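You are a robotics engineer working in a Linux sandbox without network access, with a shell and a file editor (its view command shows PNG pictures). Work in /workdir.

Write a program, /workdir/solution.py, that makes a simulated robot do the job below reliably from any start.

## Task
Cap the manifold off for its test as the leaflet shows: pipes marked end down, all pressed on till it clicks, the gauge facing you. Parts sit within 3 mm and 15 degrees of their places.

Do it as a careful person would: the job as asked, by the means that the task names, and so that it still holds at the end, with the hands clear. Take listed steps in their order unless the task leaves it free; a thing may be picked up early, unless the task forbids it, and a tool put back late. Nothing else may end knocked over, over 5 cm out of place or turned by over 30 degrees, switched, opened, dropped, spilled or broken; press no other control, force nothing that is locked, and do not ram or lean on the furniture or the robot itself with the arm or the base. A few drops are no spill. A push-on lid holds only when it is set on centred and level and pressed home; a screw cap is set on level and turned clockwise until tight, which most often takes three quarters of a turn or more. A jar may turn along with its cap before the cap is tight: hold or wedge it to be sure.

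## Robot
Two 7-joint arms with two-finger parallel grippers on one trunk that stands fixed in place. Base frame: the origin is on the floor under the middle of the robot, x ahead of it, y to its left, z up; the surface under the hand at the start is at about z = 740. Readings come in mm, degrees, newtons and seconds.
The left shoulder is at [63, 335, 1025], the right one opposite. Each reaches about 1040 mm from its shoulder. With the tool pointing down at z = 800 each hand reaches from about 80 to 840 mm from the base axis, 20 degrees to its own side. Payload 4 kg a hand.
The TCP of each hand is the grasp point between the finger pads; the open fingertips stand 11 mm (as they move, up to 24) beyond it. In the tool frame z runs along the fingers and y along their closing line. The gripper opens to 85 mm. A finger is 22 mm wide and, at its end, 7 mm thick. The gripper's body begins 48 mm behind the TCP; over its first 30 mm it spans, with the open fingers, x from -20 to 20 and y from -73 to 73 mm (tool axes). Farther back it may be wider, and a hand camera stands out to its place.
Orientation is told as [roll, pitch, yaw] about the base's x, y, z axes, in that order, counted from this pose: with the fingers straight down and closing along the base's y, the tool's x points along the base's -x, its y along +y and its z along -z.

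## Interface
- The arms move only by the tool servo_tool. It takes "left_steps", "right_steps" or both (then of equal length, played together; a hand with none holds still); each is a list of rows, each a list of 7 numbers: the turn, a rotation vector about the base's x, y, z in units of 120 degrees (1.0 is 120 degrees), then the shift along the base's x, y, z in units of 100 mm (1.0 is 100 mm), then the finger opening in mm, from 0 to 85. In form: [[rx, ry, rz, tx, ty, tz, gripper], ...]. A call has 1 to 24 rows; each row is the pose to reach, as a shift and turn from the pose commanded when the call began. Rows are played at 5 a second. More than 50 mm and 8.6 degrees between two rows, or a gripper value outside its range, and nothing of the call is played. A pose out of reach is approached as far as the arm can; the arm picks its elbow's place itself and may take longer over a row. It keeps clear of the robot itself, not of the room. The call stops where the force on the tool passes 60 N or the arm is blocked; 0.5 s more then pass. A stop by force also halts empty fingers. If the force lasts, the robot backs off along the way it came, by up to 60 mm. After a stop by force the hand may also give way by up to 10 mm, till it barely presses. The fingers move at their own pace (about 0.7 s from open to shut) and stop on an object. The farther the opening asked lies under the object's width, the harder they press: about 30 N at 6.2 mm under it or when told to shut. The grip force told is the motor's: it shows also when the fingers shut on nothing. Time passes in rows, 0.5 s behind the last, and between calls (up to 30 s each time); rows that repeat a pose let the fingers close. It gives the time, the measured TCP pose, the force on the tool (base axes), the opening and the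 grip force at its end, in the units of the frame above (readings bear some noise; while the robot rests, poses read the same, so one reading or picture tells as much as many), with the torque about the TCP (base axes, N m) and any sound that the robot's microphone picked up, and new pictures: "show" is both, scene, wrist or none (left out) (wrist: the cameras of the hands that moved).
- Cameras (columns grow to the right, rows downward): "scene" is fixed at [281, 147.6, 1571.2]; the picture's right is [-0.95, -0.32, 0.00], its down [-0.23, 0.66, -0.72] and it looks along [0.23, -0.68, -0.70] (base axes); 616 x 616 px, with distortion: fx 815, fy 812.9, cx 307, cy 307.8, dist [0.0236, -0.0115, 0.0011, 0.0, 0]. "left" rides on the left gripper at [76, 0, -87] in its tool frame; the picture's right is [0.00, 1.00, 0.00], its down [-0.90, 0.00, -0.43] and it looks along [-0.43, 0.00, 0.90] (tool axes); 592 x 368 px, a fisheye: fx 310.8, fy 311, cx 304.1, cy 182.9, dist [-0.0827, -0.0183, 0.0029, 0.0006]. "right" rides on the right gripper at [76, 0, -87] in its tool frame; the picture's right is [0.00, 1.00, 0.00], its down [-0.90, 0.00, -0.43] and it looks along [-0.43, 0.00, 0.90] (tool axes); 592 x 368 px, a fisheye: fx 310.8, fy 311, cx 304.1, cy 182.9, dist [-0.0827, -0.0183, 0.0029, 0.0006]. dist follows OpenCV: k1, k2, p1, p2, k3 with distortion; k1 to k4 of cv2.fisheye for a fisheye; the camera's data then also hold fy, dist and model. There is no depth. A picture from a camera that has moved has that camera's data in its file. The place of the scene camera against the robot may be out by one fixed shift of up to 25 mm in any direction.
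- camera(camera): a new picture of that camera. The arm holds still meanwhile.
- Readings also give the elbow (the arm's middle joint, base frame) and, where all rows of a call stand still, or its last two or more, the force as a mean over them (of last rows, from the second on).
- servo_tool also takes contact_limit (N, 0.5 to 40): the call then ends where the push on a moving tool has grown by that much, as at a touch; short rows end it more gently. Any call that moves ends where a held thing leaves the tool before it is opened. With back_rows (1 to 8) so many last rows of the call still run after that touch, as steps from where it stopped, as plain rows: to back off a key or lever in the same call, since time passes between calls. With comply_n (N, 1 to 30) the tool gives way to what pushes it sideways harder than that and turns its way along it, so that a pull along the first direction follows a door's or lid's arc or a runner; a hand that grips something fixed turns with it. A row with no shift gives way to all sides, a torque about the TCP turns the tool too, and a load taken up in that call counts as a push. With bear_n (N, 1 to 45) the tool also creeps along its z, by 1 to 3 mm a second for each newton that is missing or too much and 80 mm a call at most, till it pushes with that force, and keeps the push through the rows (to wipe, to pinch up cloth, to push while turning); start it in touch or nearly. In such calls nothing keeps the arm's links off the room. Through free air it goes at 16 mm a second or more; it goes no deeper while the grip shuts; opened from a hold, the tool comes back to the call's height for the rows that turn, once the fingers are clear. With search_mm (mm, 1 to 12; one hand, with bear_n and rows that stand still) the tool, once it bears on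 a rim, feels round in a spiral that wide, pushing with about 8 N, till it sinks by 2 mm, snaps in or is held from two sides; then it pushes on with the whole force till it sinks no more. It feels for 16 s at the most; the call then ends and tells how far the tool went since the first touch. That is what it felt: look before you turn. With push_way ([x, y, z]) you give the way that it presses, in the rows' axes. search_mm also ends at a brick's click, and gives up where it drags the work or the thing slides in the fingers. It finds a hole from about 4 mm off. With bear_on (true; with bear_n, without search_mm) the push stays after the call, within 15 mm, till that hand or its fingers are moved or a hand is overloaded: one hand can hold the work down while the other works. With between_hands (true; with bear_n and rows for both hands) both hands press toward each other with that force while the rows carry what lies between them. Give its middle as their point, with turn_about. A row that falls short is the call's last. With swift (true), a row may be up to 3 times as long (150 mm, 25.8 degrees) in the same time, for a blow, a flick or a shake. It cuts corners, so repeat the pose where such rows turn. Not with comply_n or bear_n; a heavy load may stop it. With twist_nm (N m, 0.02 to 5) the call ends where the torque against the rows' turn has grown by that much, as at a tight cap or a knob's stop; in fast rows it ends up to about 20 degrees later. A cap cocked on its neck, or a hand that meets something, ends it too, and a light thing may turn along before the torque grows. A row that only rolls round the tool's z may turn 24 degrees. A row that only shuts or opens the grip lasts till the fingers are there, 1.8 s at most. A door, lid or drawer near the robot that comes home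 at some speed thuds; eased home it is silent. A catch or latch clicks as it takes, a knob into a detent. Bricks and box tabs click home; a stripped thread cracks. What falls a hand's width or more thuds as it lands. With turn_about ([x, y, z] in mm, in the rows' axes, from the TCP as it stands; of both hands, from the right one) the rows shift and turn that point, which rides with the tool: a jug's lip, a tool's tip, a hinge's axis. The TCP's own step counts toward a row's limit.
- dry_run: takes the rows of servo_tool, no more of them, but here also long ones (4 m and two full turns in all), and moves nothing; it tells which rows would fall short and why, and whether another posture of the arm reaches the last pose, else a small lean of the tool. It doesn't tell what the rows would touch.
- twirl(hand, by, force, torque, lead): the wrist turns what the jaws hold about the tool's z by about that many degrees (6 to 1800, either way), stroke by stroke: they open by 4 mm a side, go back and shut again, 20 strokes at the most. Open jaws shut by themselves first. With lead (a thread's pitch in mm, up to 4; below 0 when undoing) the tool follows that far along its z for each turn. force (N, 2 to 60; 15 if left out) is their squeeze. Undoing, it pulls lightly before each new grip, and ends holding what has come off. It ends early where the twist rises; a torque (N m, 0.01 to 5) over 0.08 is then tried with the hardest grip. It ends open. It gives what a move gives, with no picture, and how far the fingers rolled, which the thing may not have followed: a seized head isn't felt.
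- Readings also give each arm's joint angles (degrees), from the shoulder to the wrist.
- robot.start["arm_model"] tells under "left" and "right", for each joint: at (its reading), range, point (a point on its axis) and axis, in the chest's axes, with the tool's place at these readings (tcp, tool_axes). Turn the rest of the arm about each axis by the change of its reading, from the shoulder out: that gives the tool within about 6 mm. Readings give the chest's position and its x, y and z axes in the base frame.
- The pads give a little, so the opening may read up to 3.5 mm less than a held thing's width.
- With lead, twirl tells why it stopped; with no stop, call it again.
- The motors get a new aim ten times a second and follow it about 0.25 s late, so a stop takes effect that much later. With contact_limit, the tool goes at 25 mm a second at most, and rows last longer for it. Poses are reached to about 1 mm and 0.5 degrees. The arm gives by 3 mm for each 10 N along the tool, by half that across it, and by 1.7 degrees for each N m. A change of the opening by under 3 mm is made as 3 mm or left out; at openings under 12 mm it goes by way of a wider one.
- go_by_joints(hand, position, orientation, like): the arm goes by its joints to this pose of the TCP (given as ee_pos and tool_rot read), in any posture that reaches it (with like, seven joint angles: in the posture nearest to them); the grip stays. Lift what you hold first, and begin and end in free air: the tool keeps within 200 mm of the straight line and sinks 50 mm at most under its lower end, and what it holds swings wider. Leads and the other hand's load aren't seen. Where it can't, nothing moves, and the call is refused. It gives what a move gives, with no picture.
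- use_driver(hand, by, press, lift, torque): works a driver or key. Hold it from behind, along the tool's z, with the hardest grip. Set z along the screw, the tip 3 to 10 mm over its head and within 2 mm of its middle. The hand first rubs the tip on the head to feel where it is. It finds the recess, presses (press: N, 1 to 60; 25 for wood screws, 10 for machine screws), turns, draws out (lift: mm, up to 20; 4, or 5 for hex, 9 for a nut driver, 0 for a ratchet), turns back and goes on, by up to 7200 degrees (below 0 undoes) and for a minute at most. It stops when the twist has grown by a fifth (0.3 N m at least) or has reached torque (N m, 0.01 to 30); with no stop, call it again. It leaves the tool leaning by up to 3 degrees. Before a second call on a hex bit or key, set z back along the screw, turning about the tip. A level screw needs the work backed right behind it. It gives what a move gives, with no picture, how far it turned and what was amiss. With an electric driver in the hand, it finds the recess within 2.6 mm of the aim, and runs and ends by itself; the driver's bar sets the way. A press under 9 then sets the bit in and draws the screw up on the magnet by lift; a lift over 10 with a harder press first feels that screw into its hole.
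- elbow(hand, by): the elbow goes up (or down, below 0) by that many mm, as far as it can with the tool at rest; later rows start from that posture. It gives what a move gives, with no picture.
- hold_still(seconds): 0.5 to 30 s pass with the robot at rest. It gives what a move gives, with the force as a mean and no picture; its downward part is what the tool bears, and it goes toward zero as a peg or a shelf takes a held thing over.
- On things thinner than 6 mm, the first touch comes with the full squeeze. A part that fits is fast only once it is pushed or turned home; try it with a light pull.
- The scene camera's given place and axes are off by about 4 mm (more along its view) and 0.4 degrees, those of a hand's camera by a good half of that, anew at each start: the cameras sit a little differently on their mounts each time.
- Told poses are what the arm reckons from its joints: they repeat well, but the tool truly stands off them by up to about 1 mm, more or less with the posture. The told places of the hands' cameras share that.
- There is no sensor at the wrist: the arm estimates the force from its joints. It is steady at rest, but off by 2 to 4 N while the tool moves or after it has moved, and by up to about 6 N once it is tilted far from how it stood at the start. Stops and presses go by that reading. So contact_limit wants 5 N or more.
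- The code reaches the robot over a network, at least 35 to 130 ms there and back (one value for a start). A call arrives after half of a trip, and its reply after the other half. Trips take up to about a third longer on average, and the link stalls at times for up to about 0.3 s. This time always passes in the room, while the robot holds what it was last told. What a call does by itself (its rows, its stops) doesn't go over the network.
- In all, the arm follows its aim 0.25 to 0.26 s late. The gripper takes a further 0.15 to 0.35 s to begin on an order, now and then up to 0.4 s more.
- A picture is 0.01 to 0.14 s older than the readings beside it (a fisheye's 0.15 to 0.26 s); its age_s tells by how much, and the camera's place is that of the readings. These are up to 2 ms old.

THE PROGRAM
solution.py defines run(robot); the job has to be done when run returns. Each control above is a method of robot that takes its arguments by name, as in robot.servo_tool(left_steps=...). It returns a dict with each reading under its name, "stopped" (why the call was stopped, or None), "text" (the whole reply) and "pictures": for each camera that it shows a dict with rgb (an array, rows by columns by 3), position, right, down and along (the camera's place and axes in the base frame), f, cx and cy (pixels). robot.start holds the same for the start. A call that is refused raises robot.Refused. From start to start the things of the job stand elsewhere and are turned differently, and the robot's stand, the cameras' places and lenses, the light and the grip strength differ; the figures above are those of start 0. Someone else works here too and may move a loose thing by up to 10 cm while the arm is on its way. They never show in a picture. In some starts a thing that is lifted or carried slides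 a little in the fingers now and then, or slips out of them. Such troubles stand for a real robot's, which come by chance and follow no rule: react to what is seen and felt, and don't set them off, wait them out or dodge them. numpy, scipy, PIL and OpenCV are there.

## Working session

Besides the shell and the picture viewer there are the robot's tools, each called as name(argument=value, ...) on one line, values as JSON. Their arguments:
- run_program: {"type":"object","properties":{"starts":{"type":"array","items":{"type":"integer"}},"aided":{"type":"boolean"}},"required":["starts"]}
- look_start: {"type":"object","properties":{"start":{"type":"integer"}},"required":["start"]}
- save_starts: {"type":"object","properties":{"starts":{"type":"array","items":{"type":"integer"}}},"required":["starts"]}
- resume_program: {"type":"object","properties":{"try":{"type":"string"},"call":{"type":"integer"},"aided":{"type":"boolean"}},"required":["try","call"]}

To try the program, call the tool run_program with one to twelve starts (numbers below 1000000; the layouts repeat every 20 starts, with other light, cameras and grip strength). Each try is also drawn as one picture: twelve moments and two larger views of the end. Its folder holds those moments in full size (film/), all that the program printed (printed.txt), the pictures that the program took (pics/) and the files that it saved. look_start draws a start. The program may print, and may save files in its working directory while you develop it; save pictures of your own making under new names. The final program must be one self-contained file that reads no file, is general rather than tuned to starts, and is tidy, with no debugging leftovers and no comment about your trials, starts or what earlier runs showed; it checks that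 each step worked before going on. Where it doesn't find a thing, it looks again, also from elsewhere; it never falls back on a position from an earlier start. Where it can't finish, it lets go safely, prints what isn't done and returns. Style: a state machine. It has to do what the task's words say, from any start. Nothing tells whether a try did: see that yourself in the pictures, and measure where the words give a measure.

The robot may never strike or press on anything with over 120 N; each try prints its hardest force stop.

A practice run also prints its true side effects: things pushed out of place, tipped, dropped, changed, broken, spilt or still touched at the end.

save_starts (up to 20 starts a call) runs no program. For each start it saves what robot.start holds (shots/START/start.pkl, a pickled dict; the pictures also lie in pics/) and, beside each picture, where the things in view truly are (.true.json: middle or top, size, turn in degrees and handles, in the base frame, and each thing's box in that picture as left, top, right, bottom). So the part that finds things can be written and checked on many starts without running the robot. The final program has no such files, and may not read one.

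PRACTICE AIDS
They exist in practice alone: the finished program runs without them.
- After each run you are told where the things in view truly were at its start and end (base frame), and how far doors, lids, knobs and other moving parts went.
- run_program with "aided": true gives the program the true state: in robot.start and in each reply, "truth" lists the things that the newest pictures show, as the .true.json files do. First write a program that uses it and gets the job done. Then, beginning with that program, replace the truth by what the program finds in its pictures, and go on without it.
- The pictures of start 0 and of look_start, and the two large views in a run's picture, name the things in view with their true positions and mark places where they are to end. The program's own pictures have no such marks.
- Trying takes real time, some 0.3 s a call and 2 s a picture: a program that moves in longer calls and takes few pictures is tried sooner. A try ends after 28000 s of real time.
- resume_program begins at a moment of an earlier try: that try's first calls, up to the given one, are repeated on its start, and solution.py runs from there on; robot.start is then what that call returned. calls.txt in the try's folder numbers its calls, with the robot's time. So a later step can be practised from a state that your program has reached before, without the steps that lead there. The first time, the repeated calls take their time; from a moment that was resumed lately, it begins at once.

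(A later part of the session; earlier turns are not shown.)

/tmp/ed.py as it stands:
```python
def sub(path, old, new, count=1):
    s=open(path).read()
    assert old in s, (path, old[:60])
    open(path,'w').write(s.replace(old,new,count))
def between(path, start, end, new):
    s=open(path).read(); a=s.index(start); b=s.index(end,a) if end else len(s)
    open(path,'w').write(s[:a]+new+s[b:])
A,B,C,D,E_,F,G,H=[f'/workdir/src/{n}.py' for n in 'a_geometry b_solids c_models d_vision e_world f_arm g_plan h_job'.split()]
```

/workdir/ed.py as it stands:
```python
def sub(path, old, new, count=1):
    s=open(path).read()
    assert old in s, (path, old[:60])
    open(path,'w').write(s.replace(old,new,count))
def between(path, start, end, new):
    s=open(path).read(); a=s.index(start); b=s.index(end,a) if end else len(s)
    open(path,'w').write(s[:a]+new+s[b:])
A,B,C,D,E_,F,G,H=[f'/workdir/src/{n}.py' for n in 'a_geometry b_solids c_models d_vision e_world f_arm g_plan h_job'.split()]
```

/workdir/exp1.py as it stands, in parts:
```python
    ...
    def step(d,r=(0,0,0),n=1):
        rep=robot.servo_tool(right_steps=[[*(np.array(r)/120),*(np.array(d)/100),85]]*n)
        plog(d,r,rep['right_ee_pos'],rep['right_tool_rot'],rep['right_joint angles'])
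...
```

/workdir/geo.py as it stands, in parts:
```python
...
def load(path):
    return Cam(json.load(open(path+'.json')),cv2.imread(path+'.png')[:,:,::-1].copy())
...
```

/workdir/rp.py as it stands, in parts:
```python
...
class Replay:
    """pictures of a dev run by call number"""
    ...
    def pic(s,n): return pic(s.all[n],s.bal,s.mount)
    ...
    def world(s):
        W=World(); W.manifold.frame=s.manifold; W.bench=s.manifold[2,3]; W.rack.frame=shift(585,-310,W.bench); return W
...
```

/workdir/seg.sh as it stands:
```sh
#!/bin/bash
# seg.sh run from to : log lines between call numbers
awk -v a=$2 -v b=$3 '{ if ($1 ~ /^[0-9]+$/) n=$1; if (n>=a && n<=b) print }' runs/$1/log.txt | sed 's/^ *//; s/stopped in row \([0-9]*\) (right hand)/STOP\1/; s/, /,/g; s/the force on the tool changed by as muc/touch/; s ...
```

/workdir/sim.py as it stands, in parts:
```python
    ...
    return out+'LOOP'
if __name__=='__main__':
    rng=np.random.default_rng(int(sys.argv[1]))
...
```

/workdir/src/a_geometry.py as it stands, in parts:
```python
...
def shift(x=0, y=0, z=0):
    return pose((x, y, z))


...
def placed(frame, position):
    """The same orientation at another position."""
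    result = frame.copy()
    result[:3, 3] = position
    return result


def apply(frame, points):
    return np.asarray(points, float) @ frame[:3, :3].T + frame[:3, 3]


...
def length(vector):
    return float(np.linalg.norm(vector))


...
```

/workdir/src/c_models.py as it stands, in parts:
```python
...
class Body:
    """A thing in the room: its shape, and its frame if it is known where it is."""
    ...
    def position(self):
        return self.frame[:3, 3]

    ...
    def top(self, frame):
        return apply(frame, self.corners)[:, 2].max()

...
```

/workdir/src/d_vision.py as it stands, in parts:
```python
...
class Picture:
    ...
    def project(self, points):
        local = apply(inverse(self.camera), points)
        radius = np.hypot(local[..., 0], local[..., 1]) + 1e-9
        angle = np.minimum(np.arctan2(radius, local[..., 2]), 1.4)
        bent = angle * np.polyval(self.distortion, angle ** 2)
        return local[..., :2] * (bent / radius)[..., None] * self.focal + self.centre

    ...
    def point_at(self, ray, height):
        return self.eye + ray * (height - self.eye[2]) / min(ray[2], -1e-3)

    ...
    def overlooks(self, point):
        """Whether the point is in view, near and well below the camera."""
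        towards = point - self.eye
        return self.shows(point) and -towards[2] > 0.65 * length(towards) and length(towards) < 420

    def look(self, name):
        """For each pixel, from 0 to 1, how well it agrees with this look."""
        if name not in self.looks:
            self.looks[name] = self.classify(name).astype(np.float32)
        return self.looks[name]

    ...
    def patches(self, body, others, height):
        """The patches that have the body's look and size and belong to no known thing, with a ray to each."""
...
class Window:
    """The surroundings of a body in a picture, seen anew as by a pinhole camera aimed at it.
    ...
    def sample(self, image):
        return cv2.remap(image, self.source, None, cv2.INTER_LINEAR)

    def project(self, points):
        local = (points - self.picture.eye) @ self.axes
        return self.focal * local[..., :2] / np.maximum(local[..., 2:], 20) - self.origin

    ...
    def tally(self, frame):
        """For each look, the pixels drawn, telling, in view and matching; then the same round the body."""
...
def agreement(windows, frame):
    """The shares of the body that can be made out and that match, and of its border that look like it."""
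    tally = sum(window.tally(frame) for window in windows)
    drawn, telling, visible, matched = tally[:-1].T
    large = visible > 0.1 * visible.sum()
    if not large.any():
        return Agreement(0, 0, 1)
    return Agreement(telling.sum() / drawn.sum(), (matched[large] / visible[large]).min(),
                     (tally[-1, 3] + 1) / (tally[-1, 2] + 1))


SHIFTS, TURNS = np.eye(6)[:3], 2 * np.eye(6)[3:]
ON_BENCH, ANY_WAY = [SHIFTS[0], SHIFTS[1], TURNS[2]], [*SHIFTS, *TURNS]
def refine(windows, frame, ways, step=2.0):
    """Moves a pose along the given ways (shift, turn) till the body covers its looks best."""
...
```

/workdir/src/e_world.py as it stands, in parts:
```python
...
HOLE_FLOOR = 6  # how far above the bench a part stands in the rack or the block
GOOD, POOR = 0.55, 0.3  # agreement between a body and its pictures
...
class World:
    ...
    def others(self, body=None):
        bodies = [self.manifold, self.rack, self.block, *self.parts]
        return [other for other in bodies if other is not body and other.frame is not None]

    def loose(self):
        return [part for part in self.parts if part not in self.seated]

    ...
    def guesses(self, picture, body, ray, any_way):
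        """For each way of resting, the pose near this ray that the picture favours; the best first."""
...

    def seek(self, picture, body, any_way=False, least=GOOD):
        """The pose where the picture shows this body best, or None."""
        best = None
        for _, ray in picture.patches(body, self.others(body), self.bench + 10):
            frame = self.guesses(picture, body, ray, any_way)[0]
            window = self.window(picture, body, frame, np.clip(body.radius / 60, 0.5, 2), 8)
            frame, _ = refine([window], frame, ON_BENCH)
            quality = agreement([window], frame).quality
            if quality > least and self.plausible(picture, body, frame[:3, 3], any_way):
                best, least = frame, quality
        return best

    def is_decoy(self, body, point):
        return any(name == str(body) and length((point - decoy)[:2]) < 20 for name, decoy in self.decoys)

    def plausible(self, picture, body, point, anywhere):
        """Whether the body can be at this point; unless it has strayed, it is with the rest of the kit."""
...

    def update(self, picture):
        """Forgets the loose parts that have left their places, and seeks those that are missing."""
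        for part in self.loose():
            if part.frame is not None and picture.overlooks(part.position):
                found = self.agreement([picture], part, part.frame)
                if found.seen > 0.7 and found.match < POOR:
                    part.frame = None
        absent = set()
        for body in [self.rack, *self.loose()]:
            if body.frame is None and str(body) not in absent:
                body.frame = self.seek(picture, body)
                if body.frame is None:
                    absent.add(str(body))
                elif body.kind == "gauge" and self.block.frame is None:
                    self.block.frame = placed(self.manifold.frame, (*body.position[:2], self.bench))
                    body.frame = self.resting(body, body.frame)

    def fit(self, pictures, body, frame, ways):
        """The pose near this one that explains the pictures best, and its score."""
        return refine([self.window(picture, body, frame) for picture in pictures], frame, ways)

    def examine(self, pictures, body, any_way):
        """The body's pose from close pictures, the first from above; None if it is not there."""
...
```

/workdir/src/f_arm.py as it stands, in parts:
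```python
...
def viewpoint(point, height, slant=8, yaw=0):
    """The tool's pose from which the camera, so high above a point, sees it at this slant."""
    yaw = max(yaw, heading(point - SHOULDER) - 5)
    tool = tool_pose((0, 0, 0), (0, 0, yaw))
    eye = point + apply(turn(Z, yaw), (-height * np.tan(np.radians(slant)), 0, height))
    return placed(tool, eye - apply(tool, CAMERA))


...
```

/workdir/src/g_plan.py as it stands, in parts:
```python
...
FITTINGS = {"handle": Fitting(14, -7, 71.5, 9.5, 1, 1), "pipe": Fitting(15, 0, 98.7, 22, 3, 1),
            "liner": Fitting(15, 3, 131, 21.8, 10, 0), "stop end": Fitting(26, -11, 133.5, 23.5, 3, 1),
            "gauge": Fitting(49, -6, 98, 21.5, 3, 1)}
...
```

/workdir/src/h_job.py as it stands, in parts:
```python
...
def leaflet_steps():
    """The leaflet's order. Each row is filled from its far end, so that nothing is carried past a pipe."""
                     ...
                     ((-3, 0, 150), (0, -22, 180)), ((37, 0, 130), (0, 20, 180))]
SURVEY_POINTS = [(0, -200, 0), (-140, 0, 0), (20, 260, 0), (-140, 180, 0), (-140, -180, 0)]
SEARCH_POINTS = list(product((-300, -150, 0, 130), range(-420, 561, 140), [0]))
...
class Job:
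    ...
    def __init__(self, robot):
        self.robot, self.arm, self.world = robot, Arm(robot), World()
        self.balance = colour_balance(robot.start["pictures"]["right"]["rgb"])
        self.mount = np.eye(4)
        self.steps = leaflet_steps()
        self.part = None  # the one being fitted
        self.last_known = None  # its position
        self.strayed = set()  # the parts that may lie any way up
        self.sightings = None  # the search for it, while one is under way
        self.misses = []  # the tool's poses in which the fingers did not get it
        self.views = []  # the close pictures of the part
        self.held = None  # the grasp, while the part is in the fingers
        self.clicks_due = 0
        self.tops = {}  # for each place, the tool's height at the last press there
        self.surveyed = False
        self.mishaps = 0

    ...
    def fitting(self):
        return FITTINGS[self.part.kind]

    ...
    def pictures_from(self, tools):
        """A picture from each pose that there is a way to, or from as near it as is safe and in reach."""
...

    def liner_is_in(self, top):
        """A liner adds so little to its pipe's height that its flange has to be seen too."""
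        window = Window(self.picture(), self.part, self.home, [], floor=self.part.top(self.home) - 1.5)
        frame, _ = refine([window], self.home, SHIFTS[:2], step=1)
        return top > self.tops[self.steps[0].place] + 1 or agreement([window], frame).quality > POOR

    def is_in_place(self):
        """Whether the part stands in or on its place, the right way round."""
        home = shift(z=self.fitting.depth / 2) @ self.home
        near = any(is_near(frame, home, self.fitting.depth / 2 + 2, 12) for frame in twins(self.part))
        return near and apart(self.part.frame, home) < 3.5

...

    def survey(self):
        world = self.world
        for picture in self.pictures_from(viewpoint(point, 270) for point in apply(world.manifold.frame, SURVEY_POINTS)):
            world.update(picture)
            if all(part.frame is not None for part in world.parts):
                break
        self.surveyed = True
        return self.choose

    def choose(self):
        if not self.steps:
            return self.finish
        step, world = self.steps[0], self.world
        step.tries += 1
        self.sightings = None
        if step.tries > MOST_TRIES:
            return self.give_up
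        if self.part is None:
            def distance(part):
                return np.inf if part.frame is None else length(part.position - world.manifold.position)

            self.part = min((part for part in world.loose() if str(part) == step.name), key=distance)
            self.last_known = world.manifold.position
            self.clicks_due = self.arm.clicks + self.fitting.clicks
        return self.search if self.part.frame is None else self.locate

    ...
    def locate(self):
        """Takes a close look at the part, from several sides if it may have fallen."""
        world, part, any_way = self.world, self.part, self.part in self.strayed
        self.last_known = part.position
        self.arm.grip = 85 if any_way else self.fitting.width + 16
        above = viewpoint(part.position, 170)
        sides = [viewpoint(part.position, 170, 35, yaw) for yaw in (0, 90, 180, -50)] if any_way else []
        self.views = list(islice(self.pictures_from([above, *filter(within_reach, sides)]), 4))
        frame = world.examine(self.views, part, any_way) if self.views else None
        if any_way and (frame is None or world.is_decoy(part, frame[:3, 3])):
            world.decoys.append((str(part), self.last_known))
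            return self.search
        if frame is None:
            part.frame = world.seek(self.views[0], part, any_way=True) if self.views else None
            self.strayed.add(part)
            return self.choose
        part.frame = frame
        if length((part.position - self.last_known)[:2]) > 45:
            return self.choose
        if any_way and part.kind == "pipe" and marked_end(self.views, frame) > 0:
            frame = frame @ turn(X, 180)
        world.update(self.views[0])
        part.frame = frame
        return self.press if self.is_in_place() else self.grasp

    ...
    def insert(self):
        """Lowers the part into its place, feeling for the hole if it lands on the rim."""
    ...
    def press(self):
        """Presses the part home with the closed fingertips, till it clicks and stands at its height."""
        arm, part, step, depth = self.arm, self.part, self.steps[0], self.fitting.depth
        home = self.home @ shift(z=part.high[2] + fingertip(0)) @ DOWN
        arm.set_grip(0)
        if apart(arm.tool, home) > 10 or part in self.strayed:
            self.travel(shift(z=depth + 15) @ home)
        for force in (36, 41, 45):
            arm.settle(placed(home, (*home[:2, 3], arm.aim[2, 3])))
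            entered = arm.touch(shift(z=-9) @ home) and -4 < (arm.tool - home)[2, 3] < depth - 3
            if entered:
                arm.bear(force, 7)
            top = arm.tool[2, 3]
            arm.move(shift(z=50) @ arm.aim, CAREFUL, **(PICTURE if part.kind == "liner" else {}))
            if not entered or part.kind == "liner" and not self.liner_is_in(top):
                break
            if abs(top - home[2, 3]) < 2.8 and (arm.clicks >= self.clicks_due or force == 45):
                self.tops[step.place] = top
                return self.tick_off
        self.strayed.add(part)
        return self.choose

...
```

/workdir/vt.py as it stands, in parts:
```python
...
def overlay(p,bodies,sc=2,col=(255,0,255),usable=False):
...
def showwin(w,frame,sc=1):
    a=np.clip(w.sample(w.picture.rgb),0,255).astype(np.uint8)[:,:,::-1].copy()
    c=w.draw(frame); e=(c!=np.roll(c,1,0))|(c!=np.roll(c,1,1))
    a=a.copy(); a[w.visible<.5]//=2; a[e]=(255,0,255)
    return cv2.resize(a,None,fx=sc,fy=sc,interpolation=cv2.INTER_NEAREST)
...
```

```bash
cd /workdir; ./seg.sh 017_start23 116 130 170; echo; ./seg.sh 017_start34 119 132 170; echo; ./seg.sh 017_start15 280 302 170; echo;  ./seg.sh 017_start26 55 112 150 | grep -v "^ *[0-9]* [0-9]* show"
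cat > /tmp/l5.py <<'EOF'
import sys; sys.path.insert(0,'/workdir')
from rp import *
out=[]
for run,n,y in [('017_start18',194,-109),('017_start19',176,-109),('017_start31',185,-54),('017_start17',164,-109)]:
    R=Replay(run); p=R.pic(n); b=Body('liner'); home=R.manifold@shift(50,y,131)
    w=Window(p,b,home,[],floor=b.top(home)-1.5); f,_=refine([w],home,SHIFTS[:2],step=1); print(agreement([w],f))
    m=(w.sample(p.look('white'))*255).astype(np.uint8)
    out.append(np.hstack([cv2.resize(overlay(p,[],1,usable=True),(480,300)),cv2.resize(showwin(w,f),(300,300)),cv2.resize(np.dstack([m]*3),(300,300))]))
cv2.imwrite('/workdir/v/l1.png',np.vstack(out[:3]))
EOF
python3 /tmp/l5.py
```

```text
116 2  [631.3,-597.9,921.9] [-0.2,-0.1,0] F [2,0,-0] w 0 t 211.3  
117 4  [632.1,-597.1,921.9] [-0.2,-0.1,0] F [2,0,-0] w 0 t 212.7  
118 4  [632.1,-597.1,922] [-0.2,-0.1,0] F [2,0,-0] w 0 t 214.2  
119 7 contact_limit=8 [632.8,-597.8,906.3] [-0.2,-0.1,0] F [2,-0,1] w 0 t 216.3 STOP7: touch 
120 7 bear_n=36 [633.7,-598.9,904.8] [-0.7,-0.8,0] F [-6,3,35] w 0 t 218.3  heard: snap
121 4  [631.9,-597.9,928.7] [-0.2,-0.1,0] F [0,0,-0] w 0 t 219.8  
done 6 6
LOCATE yellow pipe
123 14 show=wrist [714.4,-285.3,871.9] [-0.2,-0.1,0] F [2,-1,1] w 30.8 t 224.3  
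agree examine [1,1,0.75] [693.9,-244.3,782.6]
TRUTH []
SEARCH yellow pipe
at [662.7,-285.5,788.6] lean 0 hd 0.1 -> locate
LOCATE yellow pipe
125 6 show=wrist [714.4,-285.3,872] [-0.2,-0.1,0] F [2,-1,1] w 85.2 t 227  
127 8 show=wrist [619.2,-285.5,871.3] [-0.2,-0.1,0] F [2,-1,0] w 85.2 t 229.4  
129 17 show=wrist [662.4,-328.6,871.7] [0.1,0,89.8] F [2,-0,1] w 85.2 t 233.8  

119 4  [634.3,-599,922.1] [0.2,0,-0.1] F [-1,-2,0] w 27.5 t 232.9  
PRESS green pipe
120 2  [634.5,-598.8,922.1] [0.2,0,-0.1] F [-1,-2,0] w 0 t 234.3  
121 4  [633.8,-598.6,921.8] [0.2,0,-0.1] F [-1,-1,1] w 0 t 235.8  
122 7 contact_limit=8 [634.6,-599,906] [0.1,-0.3,0] F [-3,-2,1] w 0 t 237.9 STOP7: touch 
123 7 bear_n=36 [634.3,-599.4,904.6] [-0.3,-0.9,0.1] F [-10,1,36] w 0 t 240  heard: snap
124 4  [633.9,-598.3,929.1] [0,-0.3,0] F [-1,0,0] w 0 t 241.5  
done 6 6
LOCATE yellow pipe
126 14 show=wrist [714.2,-286,871.2] [0.1,-0.3,0] F [-0,-0,1] w 30.8 t 245.9  
agree examine [1,1,0.74] [694.7,-245.6,782.7]
TRUTH []
SEARCH yellow pipe
at [661.8,-285.8,788.7] lean 0 hd 0 -> locate
LOCATE yellow pipe
128 6 show=wrist [714.2,-286.1,871.4] [0.1,-0.3,0] F [-0,-0,1] w 84.8 t 248.6  
130 8 show=wrist [619,-285.5,871.3] [0,-0.3,0] F [-2,-0,-0] w 84.8 t 251.1  
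132 17 show=wrist [662.4,-328.7,871] [0.4,-0.2,90] F [-2,-2,1] w 84.8 t 255.5  

280 4  [632.4,-542.3,927.7] [-0.2,-0.1,-0.1] F [-1,-1,1] w 0 t 510.2  
281 7 contact_limit=8 [632.1,-541.9,912.5] [-0.2,0,-0.1] F [-1,-1,3] w 0 t 512.3 STOP7: touch heard: snap
282 7 bear_n=36 [632.4,-542.3,912.4] [-0.3,-0.3,-0.1] F [-9,3,37] w 0 t 514.3  
283 4  [632.4,-541.8,938.1] [-0.2,-0.1,-0.1] F [-2,0,2] w 0 t 515.7  
done 11 11
LOCATE stop end
285 12 show=wrist [618.8,-768.9,865.5] [0,0,0] F [-2,-1,1] w 41.5 t 519.7  
agree examine [0.72,0.89,0.29] [571.2,-770.8,754.9]
at [571.2,-770.8,754.9] lean 0 hd 0 -> grasp
GRASP stop end
RIGHT stop end
287 19  [567.1,-770.3,867.5] [-17.5,10.5,119.8] F [-2,-0,3] w 37.5 t 527.5  
288 10  [541.4,-770.5,804.3] [0.3,30,-179.9] F [-2,0,2] w 37.5 t 530.1  
289 4  [546.8,-770.7,795.3] [0.2,30,-180] F [-3,-0,1] w 37.5 t 531.5  
290 4  [546.8,-770.6,795.2] [0.2,30,-180] F [-3,-0,1] w 37.5 t 532.9  
291 8 contact_limit=8 [552.6,-770.8,785] [0.1,30,-179.9] F [-3,0,3] w 37.5 t 534.6 STOP5: touch 
292 2  [542.7,-770.1,804.5] [0.2,30,-180] F [-2,-1,2] w 37.5 t 535.6  
cpu 3
LOCATE stop end
294 19  [595.1,-768.8,869.7] [-8.7,-4.8,60.9] F [-1,-2,1] w 85.2 t 540.6  
295 13 show=wrist [620.3,-767.7,864.5] [-0.3,0,0] F [-1,-2,1] w 85.2 t 543.8  
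297 8 show=wrist [528.3,-770.3,837.7] [-0.3,0,0] F [-1,0,-0] w 85.2 t 546.3  
299 17 show=wrist [571,-813.7,837.6] [0,0.1,89.9] F [-2,0,-0] w 85.2 t 550.6  
301 17 show=wrist [614.7,-770.5,838.1] [0,0,-179.9] F [-1,-1,-0] w 85.2 t 554.9  
agree examine [0.47,0.92,0.31] [572.9,-771.3,754.9]
TRUTH []
at [572.9,-771.3,754.9] lean 0 hd 0 -> grasp
cpu 4.9
GRASP stop end
RIGHT stop end

55 6 contact_limit=8 [583.2,-597,846] [-0.1,0,0.1] F [-1,0,1] w 0 t 96.2 STOP6: touch 
56 7 bear_n=36 [582.7,-597.2,844.8] [-0.2,-0.3,0.1] F [-11,5,36] w 0 t 98.2  heard: snap
57 4  [582.1,-597.1,871.4] [-0.1,0,0.1] F [1,0,-2] w 0 t 99.6  
done 2 2
LOCATE yellow handle
agree examine [1,0.78,0.37] [524.9,-531,750.7]
TRUTH []
at [522.8,-529.7,747.5] lean 90 hd 108.5 -> choose
LOCATE yellow handle
agree examine [1,0.72,0.24] [523.2,-529.5,747.5]
TRUTH []
at [523.2,-529.5,747.5] lean 90 hd 151 -> grasp
cpu 4.2
GRASP yellow handle
RIGHT yellow handle
69 19  [537.5,-529.2,843.7] [-0.2,-0.2,40.7] F [-0,-1,-1] w 31.6 t 125  
70 10  [523.1,-529.4,807.3] [0.2,0.1,-29] F [-0,-0,-1] w 31.6 t 127.8  
71 5  [522.7,-529.5,783] [0.2,0.1,-29] F [-0,0,-0] w 31.6 t 129.3  
72 5 contact_limit=8 [522.8,-529.5,765.8] [0.2,0.2,-29] F [-0,0,-0] w 31.6 t 131  
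73 2  [522.6,-529.6,765.9] [0.2,0.2,-29] F [-0,1,-0] w 25.5 t 132.4  
74 2  [522.6,-529.6,765.9] [0.2,0.2,-29] F [-0,1,-0] w 31.6 t 133.8  
75 3  [522.7,-529.6,807.7] [0.2,0.1,-28.9] F [-2,0,-1] w 31.6 t 135  
LOCATE yellow handle
agree examine [1,0.73,0.35] [518.4,-531.8,750.7]
TRUTH []
at [518.4,-531.8,750.7] lean 0 hd -147 -> grasp
cpu 4.2
GRASP yellow handle
85 19  [519.7,-531.7,825.9] [-0.1,-0.1,40.4] F [0,-0,-1] w 30.5 t 157.3  
agree grasp [0.84,0.94,0.69] [522.9,-525.4,750.7]
LOCATE yellow handle
agree examine [1,0.73,0.35] [518.5,-531.4,750.7]
TRUTH []
at [518.5,-531.4,750.7] lean 0 hd -145.2 -> grasp
cpu 4.5
GRASP yellow handle
96 19  [520.1,-531.4,826.2] [0.1,0.2,42.4] F [0,-0,-0] w 30.5 t 181.8  
agree grasp [0.86,0.95,0.67] [523.5,-524.1,750.7]
LOCATE yellow handle
agree examine [1,0.75,0.24] [521.8,-530.4,747.5]
TRUTH []
at [521.8,-530.4,747.5] lean 90 hd 149.5 -> grasp
cpu 4.4
GRASP yellow handle
RIGHT yellow handle
107 6  [520.9,-530.5,807.5] [0,-0.2,149.4] F [0,-1,-0] w 31.6 t 203.6  
108 5  [520.9,-530.7,782.9] [-0.1,-0.1,149.5] F [-1,-0,-1] w 31.6 t 205.2  
109 4  [520.9,-530.7,782.9] [-0.1,-0.1,149.5] F [-0,-0,-1] w 31.6 t 206.6  
110 5 contact_limit=8 [520.5,-530.7,765.5] [0,-0.2,149.5] F [-0,-1,-1] w 31.6 t 208.2  
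111 2  [521.2,-529.9,765.6] [-0.1,-0.1,149.5] F [-0,-0,-1] w 25.5 t 209.6  
112 2  [521.2,-529.9,765.6] [-0.1,-0.1,149.5] F [-0,-0,-1] w 31.6 t 211  
Agreement(seen=np.float64(0.3112934938036225), match=np.float64(0.5747258958384863), spill=np.float64(0.0058212482206080685))
Agreement(seen=np.float64(0.36105975667938933), match=np.float64(0.6050019897694862), spill=np.float64(0.12399986869723335))
Agreement(seen=np.float64(0.30828220858895705), match=np.float64(0.7834599594341263), spill=np.float64(0.03901395868226625))
Agreement(seen=np.float64(0.34478120516499283), match=np.float64(0.7950601837129972), spill=np.float64(0.03336132802971385))
```

View /workdir/v/l1.png

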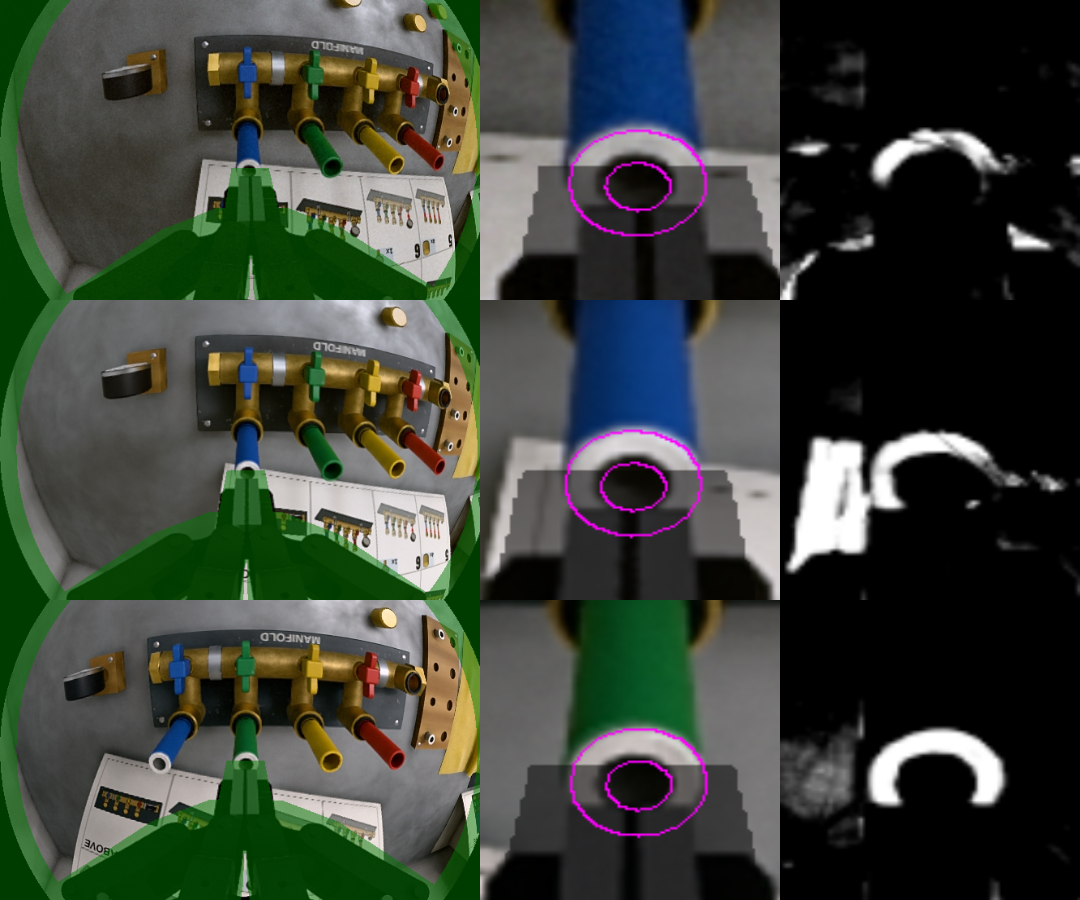

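```bash
cd /workdir; for s in 15 26 23 34; do grep -A8 "^SURVEY" runs/017_start$s/log.txt | grep "gauge" | sed 's/\.0//g; s/[()'"'"']//g' | cut -c1-700; done; ls shots | tr '\n' ' '; ls shots/15 shots/15/*; cat > /tmp/l6.py <<'EOF'
import sys; sys.path.insert(0,'/workdir')
from rp import *
out=[]
for run,ns,look in [('017_start15',None,'brass'),('017_start26',None,'yellow'),('017_start23',[123,125],'yellow')]:
    R=Replay(run); ns=ns or [n for n,s,p in R.shots if s=='SURVEY'][:2]; row=[]
    for n in ns:
        p=R.pic(n); m=(p.look(look)*p.usable*255).astype(np.uint8)
        row+=[cv2.resize(overlay(p,[],1),(444,276)),cv2.resize(np.dstack([m]*3),(444,276))]
    out.append(np.hstack(row))
cv2.imwrite('/workdir/v/l1.png',np.vstack(out))
EOF
python3 /tmp/l6.py
```

```text
   [gauge, [588, -766, 782], red handle, [419, -621, 750], yellow handle, [486, -612, 750], green handle, [520, -799, 750], blue handle, [488, -686, 750], red pipe, [558, -286, 789], yellow pipe, [662, -285, 789], green pipe, [506, -285, 789], blue pipe, [610, -286, 789], liner, [506, -333, 758], liner, [557, -333, 758], liner, [609, -334, 758], liner, [662, -333, 758], stop end, [440, -538, 755], stop end, [482, -399, 755], stop end, [454, -447, 755], stop end, [570, -771, 755]]
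   [gauge, [585, -765, 789], red handle, [409, -648, 751], yellow handle, [521, -532, 751], green handle, [439, -707, 751], blue handle, [486, -602, 751], red pipe, [558, -285, 789], yellow pipe, [662, -285, 789], green pipe, [506, -285, 789], blue pipe, [610, -285, 789], liner, [506, -333, 758], liner, [558, -333, 758], liner, [610, -333, 758], liner, [662, -332, 758], stop end, [460, -449, 755], stop end, [426, -391, 755], stop end, [435, -505, 755], stop end, None]
   [gauge, [589, -766, 782], red handle, [399, -641, 750], yellow handle, [461, -619, 750], green handle, [509, -778, 750], blue handle, [481, -709, 750], red pipe, [559, -286, 789], yellow pipe, None, green pipe, [506, -285, 789], blue pipe, [611, -286, 789], liner, [506, -334, 758], liner, [558, -334, 758], liner, [611, -334, 758], liner, [663, -334, 758], stop end, [426, -542, 755], stop end, [477, -458, 755], stop end, [696, -286, 755], stop end, [380, -482, 755]]
   [gauge, [590, -767, 782], red handle, [428, -704, 750], yellow handle, [427, -575, 750], green handle, [432, -760, 750], blue handle, [501, -655, 750], red pipe, [559, -286, 789], yellow pipe, None, green pipe, [507, -286, 789], blue pipe, [611, -286, 789], liner, [507, -335, 758], liner, [559, -335, 758], liner, [611, -334, 758], liner, [663, -334, 758], stop end, [508, -565, 755], stop end, [466, -435, 755], stop end, [399, -502, 755], stop end, [696, -286, 755]]
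0 1 10 11 12 13 14 15 16 17 18 19 2 3 4 5 6 7 8 9 shots/15/start.pkl

shots/15:
pics
start.pkl

shots/15/pics:
000_left.json
000_left.png
000_left.true.json
000_right.json
000_right.png
000_right.true.json
000_scene.json
000_scene.png
000_scene.true.json
```

View /workdir/v/l1.png

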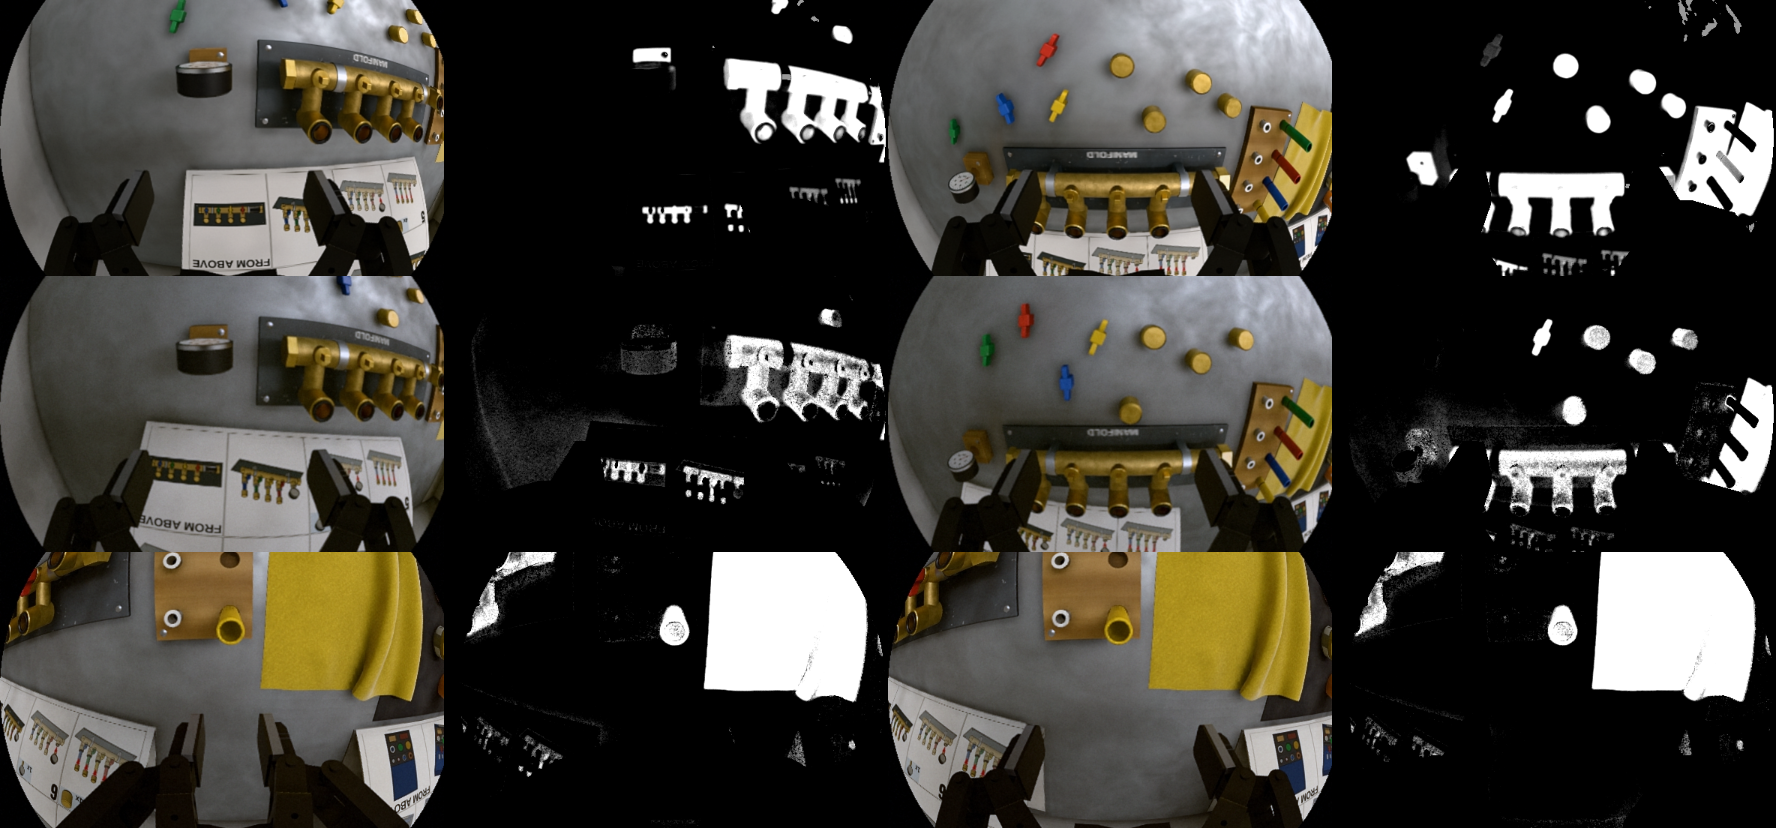

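```bash
cd /workdir; cat > /tmp/d1.py <<'EOF'
import sys; sys.path.insert(0,'/workdir')
from rp import *
for run in ['017_start15','017_start23']:
    R=Replay(run); W=R.world(); W.rack.frame=None
    for n in [n for n,s,p in R.shots if s=='SURVEY'][:3]:
        before={id(b):b.frame for b in W.others()}
        p=R.pic(n); t=time.time(); W.update(p)
        print(run,n,round(time.time()-t,1),[(str(b),b.position.round().tolist(),round(W.agreement([p],b,b.frame).quality,2)) for b in W.others() if before.get(id(b)) is not b.frame])
EOF
python3 /tmp/d1.py | sed 's/\.0\b//g; s/np.float64//g; s/[()'"'"']//g'; python3 -c "
import json;d=json.load(open('/workdir/shots/15/pics/000_scene.true.json'));print(type(d), (d if isinstance(d,list) else list(d.items()))[:3])" | cut -c1-600
```

```text
017_start15 19 1.6 [block, [502, -488, 740], 0.03, gauge, [502, -488, 788], 0, yellow handle, [486, -612, 750], 0.83, green handle, [520, -799, 750], 0.92]
017_start15 21 2.1 [rack, [585, -308, 740], 0.81, red handle, [419, -621, 750], 0.96, blue handle, [488, -686, 750], 0.97, liner, [506, -333, 758], 0.84, liner, [557, -333, 758], 0.81, liner, [609, -334, 758], 0.68, stop end, [440, -538, 755], 0.94, stop end, [482, -399, 755], 0.94, stop end, [454, -447, 755], 0.93]
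017_start15 23 1 [red pipe, [558, -286, 789], 0.59, yellow pipe, [662, -285, 789], 0.95, blue pipe, [610, -286, 789], 0.87, liner, [662, -333, 758], 0.79]
017_start23 19 1.6 [block, [490, -510, 740], 0.02, gauge, [490, -510, 788], 0, green handle, [509, -778, 750], 0.92]
017_start23 21 1.9 [rack, [585, -308, 740], 0.77, red handle, [399, -641, 750], 0.96, yellow handle, [461, -619, 750], 0.97, blue handle, [481, -709, 750], 0.96, yellow pipe, [472, -516, 783], 0.65, liner, [506, -334, 758], 0.79, liner, [558, -334, 758], 0.79, stop end, [426, -542, 755], 0.96, stop end, [477, -457, 755], 0.94]
017_start23 23 1.1 [red pipe, [559, -286, 789], 0.66, blue pipe, [611, -286, 789], 0.8, liner, [611, -334, 758], 0.82, liner, [663, -334, 758], 0.79, stop end, [696, -286, 755], 0.89]
<class 'dict'> [('time_s', 0.0), ('things', [{'name': 'white pipe liner', 'centre': [507.0, -334.0, 757.0], 'size': [15.0, 15.0, 22.0], 'yaw': 90.0, 'tilt': 0, 'foot_top_z': [746.0, 769.0], 'box': [274, 418, 285, 432]}, {'name': 'white pipe liner', 'centre': [559.0, -334.0, 757.0], 'size': [15.0, 15.0, 22.0], 'yaw': 90.0, 'tilt': 0, 'foot_top_z': [746.0, 769.0], 'box': [248, 398, 259, 411]}, {'name': 'white pipe liner', 'centre': [611.0, -334.0, 757.0], 'size': [15.0, 15.0, 22.0], 'yaw': 90.0, 'tilt': 0, 'foot_top_z': [746.0, 769.0], 'box': [223, 378, 233, 392]}, {'name': 'white pipe liner', '
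```

```bash
cd /workdir; cat > /tmp/e8.py <<'EOF'
from ed import *
between(E_,'    def seek(self','    def is_decoy','''    def sightings(self, picture, body, any_way=False):
        """The poses in which the picture seems to show this body, each after its quality."""
        for _, ray in picture.patches(body, self.others(body), self.bench + 10):
            frame = self.guesses(picture, body, ray, any_way)[0]
            window = self.window(picture, body, frame, np.clip(body.radius / 60, 0.5, 2), 8)
            frame, _ = refine([window], frame, ON_BENCH)
            if self.plausible(picture, body, frame[:3, 3], any_way):
                yield agreement([window], frame).quality, frame

    def seek(self, picture, body, any_way=False, least=GOOD):
        """The pose where the picture shows this body best, or None."""
        return max([(least, None), *self.sightings(picture, body, any_way)], key=lambda found: found[0])[1]

''')
between(E_,'    def update(self','    def fit(self','''    def forget_moved(self, picture):
        for part in self.loose():
            if part.frame is not None and picture.overlooks(part.position):
                found = self.agreement([picture], part, part.frame)
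                if found.seen > 0.7 and found.match < POOR:
                    part.frame = None

    def find(self, pictures, bodies):
        """Finds those of the bodies that are missing.

        Brass, wood and yellow look alike, so what fits all the pictures best is settled first.
        """
        def quality(body, frame):
            views = [picture for picture in pictures if picture.overlooks(frame[:3, 3])]
            return self.agreement(views, body, frame).quality

        missing = {str(body): body for body in bodies if body.frame is None}
        found = [(body, frame) for body, picture in product(missing.values(), pictures)
                 for first_look, frame in self.sightings(picture, body) if first_look > POOR]
        for sample, frame in sorted(found, key=lambda each: -quality(*each)):
            body = next((body for body in bodies if body.frame is None and str(body) == str(sample)), None)
            if body and quality(body, frame) > GOOD:
                body.frame = frame
                if body.kind == "gauge" and self.block.frame is None:
                    self.add_block(pictures, body)

    def add_block(self, pictures, gauge):
        """The gauge starts out in a block."""
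        views = [picture for picture in pictures if picture.overlooks(gauge.position)]
        gauge.frame, _ = self.fit(views, gauge, shift(z=HOLE_FLOOR) @ gauge.frame, ON_BENCH)
        self.block.frame = placed(self.manifold.frame, (*gauge.position[:2], self.bench))

''')
between(H,'    def survey(self):','    def choose','''    def survey(self):
        world, pictures = self.world, []
        for points in SURVEY_POINTS:
            if any(part.frame is None for part in world.parts):
                pictures += self.pictures_from(viewpoint(point, 270) for point in apply(world.manifold.frame, points))
                world.find(pictures, [world.rack])
                world.find(pictures, world.parts)
        self.surveyed = True
        return self.choose

''')
sub(H,'SURVEY_POINTS = [(0, -200, 0), (-140, 0, 0), (20, 260, 0), (-140, 180, 0), (-140, -180, 0)]','SURVEY_POINTS = [[(0, -200, 0), (-140, 0, 0), (20, 260, 0)], [(-140, 180, 0), (-140, -180, 0)]]')
sub(H,'''        world.update(self.views[0])
''','''        world.forget_moved(self.views[0])
        world.find(self.views[:1], world.loose())
''')
between(H,'    def liner_is_in','    def is_in_place','''    def liner_is_in(self):
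        """A liner adds so little to its pipe's height that its flange has to be seen: it has no colour."""
        picture = self.picture()
        ring = [(-6 * np.cos(angle), 6 * np.sin(angle), self.part.high[2]) for angle in np.linspace(-1.5, 1.5, 13)]
        columns, rows = picture.project(apply(self.home, ring)).round().astype(int).T
        colours = picture.rgb[rows, columns]
        return np.median(colours.min(1) / (colours.max(1) + 1)) > 0.65

''')
sub(H,'not self.liner_is_in(top)','not self.liner_is_in()')
sub(H,'''                self.tops[step.place] = top
''','')
sub(H,'''        self.tops = {}  # for each place, the tool's height at the last press there
''','')
sub(H,'arm, part, step, depth = self.arm, self.part, self.steps[0], self.fitting.depth','arm, part, depth = self.arm, self.part, self.fitting.depth')
sub(D,'''    tally = sum(window.tally(frame) for window in windows)
''','''    tally = sum((window.tally(frame) for window in windows), np.zeros((1, 4)))
''')
EOF
python3 /tmp/e8.py
cat > reg.py <<'EOF'
# regression of survey + nominal locates on recorded runs
from rp import *
NAME={'white pipe liner':'liner','push-fit stop end':'stop end'}
def layout(s):
    out={}
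    for c in ('scene','right','left'):
        for t in json.load(open(f'shots/{s%20}/pics/000_{c}.true.json'))['things']:
            n=NAME.get(t['name'],t['name'].replace(' valve','').replace(' tail',''))
            if 'centre' in t and any(k in n for k in('handle','pipe','liner','stop end')): out[(n,*t['centre'])]=np.array(t['centre'])
    out[('gauge',)]=np.array([585,-765,788.])
    for x in (507,559,611,663): out[('liner',x,-334.,757.)]=np.array([x,-334,757.])
    for c,x in zip(('green','red','blue','yellow'),(507,559,611,663)): out[(c+' pipe',x,-286.,789.)]=np.array([x,-286,789.])
    return [(k[0],v) for k,v in out.items()]
def err(T,b): return min([length(b.position-c) for n,c in T if n==str(b)],default=-1)
if __name__=='__main__':
  for run in sys.argv[2:]:
    R=Replay(run); W=R.world(); W.rack.frame=None; T=layout(int(run.split('start')[1])); t=time.time()
    P=[R.pic(n) for n,s,p in R.shots if s=='SURVEY']; Q=[]
    for Ps in (P[:3],P):
        W.find(Ps,[W.rack]); W.find(Ps,W.parts)
        if all(b.frame is not None for b in W.parts): break
    bad=[(str(b),None if b.frame is None else b.position.round().tolist()) for b in W.parts if b.frame is None or err(T,b)>4]
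    msg=f'{run} views {len(Ps)} t {time.time()-t:.0f} rack {W.rack.position.round()} bad {bad}'
    if sys.argv[1]=='all':
        steps=leaflet_steps(); worst=(9,''); we=(0,'')
        for (n,s,p),nx in zip(R.shots,R.shots[1:]+[(0,'','')]):
            if s in('SEARCH',): break
            if s!='LOCATE': continue
            if nx[1]=='LOCATE' and nx[0]-n<5 or not steps or p!=steps[0].name: break
            pic_=R.pic(n); aim=pic_.point_at(pic_.ray((pic_.centre[0],60)),760); step=steps.pop(0)
            cands=[b for b in W.loose() if str(b)==p and b.frame is not None]
            if not cands: msg+=f' | {p} unknown'; break
            b=min(cands,key=lambda b:length((b.position-pic_.eye)[:2]-(24,0)))
            f=W.examine([pic_],b,False)
            if f is None: msg+=f' | {n} {p} NONE'; break
            b.frame=f; q=W.agreement([pic_],b,f).quality; worst=min(worst,(round(q,2),p)); we=max(we,(round(err(T,b),1),p))
            was={id(o):o.frame for o in W.loose()}; W.forget_moved(pic_); W.find([pic_],W.loose())
            ch=[(str(o),None if o.frame is None else round(err(T,o))) for o in W.loose() if o.frame is not was[id(o)]]
            if ch: msg+=f' | {n} {ch}'
            b.frame=W.manifold.frame@shift(*step.place[:2],FITTINGS[b.kind].home); W.seated.append(b)
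        msg+=f' | n {17-len(steps)} q {worst} err {we}'
    print(re.sub(r"np.float64|\.0\b|'",'',msg),flush=True)
EOF
cat > par.sh <<'EOF'
#!/bin/bash
# par.sh "cmd prefix" run... : splits the runs over two processes
cmd=$1; shift; a=(); b=(); i=0; for r in "$@"; do r=$(basename $r); if ((i++ % 2)); then a+=($r); else b+=($r); fi; done
export OMP_NUM_THREADS=1 OPENBLAS_NUM_THREADS=1
timeout 570 $cmd "${a[@]}" > /tmp/pa.txt 2>&1 & timeout 570 $cmd "${b[@]}" > /tmp/pb.txt 2>&1; wait; sort /tmp/pa.txt /tmp/pb.txt
EOF
chmod +x par.sh; ./par.sh "python3 reg.py all" runs/015_* runs/016_* runs/017_*
```

```text
                                  ~~~~^^^^^^^^^^^^^^^^^^^^^^^^^^^^^^^^^^^^^^^^^
    R=Replay(run); W=R.world(); W.rack.frame=None; T=layout(int(run.split('start')[1])); t=time.time()
    s.all=[r for r in pickle.load(open(f'/workdir/runs/{run}/replies.pkl','rb')) if not isinstance(r,str)]
  File "/workdir/reg.py", line 17, in <module>
  File "/workdir/rp.py", line 6, in __init__
015_start0 views 4 t 5 rack [ 582. -309.  740.] bad [(yellow pipe, None), (stop end, [693, -286, 755])] | yellow pipe unknown | n 7 q ((0.76), blue pipe) err (1.3, blue handle)
015_start10 views 4 t 6 rack [ 583. -310.  740.] bad [(yellow pipe, None), (stop end, [695, -286, 755])] | n 2 q ((0.95), green handle) err (0.8, blue handle)
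015_start12 views 5 t 5 rack [ 583. -311.  740.] bad [] | n 2 q ((0.94), green handle) err (1.3, blue handle)
015_start13 views 4 t 5 rack [ 585. -310.  740.] bad [] | n 1 q ((0.96), blue handle) err (0.8, blue handle)
015_start16 views 4 t 5 rack [ 583. -310.  740.] bad [] | n 2 q ((0.94), green handle) err (1.5, green handle)
015_start2 views 4 t 6 rack [ 583. -310.  740.] bad [] | n 4 q ((0.94), green handle) err (1.1, red handle)
015_start4 views 5 t 6 rack [ 587. -309.  741.] bad [] | n 2 q ((0.94), blue handle) err (2, green handle)
015_start5 views 5 t 6 rack [ 585. -311.  740.] bad [] | n 2 q ((0.93), green handle) err (1.2, blue handle)
015_start7 views 4 t 5 rack [ 583. -310.  740.] bad [] | n 2 q ((0.94), green handle) err (0.4, blue handle)
015_start9 views 4 t 5 rack [ 582. -311.  740.] bad [] | n 17 q ((0.73), blue pipe) err (1.9, gauge)
016_start1 views 4 t 6 rack [ 585. -310.  740.] bad [] | n 1 q ((0.97), blue handle) err (1.2, blue handle)
016_start14 views 5 t 6 rack [ 583. -308.  740.] bad [] | n 1 q ((0.97), blue handle) err (0.9, blue handle)
016_start5 views 5 t 6 rack [ 585. -310.  740.] bad [] | n 1 q ((0.97), blue handle) err (1.3, blue handle)
017_start15 views 5 t 5 rack [ 585. -308.  740.] bad [] | n 4 q ((0.94), green handle) err (1.2, red handle)
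017_start18 views 4 t 6 rack [ 584. -310.  740.] bad [] | n 9 q ((0.79), liner) err (0.9, green handle)
017_start22 views 4 t 5 rack [ 585. -311.  740.] bad [] | n 17 q ((0.81), liner) err (1.3, gauge)
017_start26 views 5 t 6 rack [ 587. -308.  741.] bad [(yellow pipe, None), (stop end, [695, -285, 755])] | n 2 q ((0.94), green handle) err (1.2, blue handle)
017_start31 views 4 t 5 rack [ 583. -309.  740.] bad [] | n 10 q ((0.79), green pipe) err (1, liner)
FileNotFoundError: [Errno 2] No such file or directory: '/workdir/runs/016_start11/replies.pkl'
Traceback (most recent call last):
```

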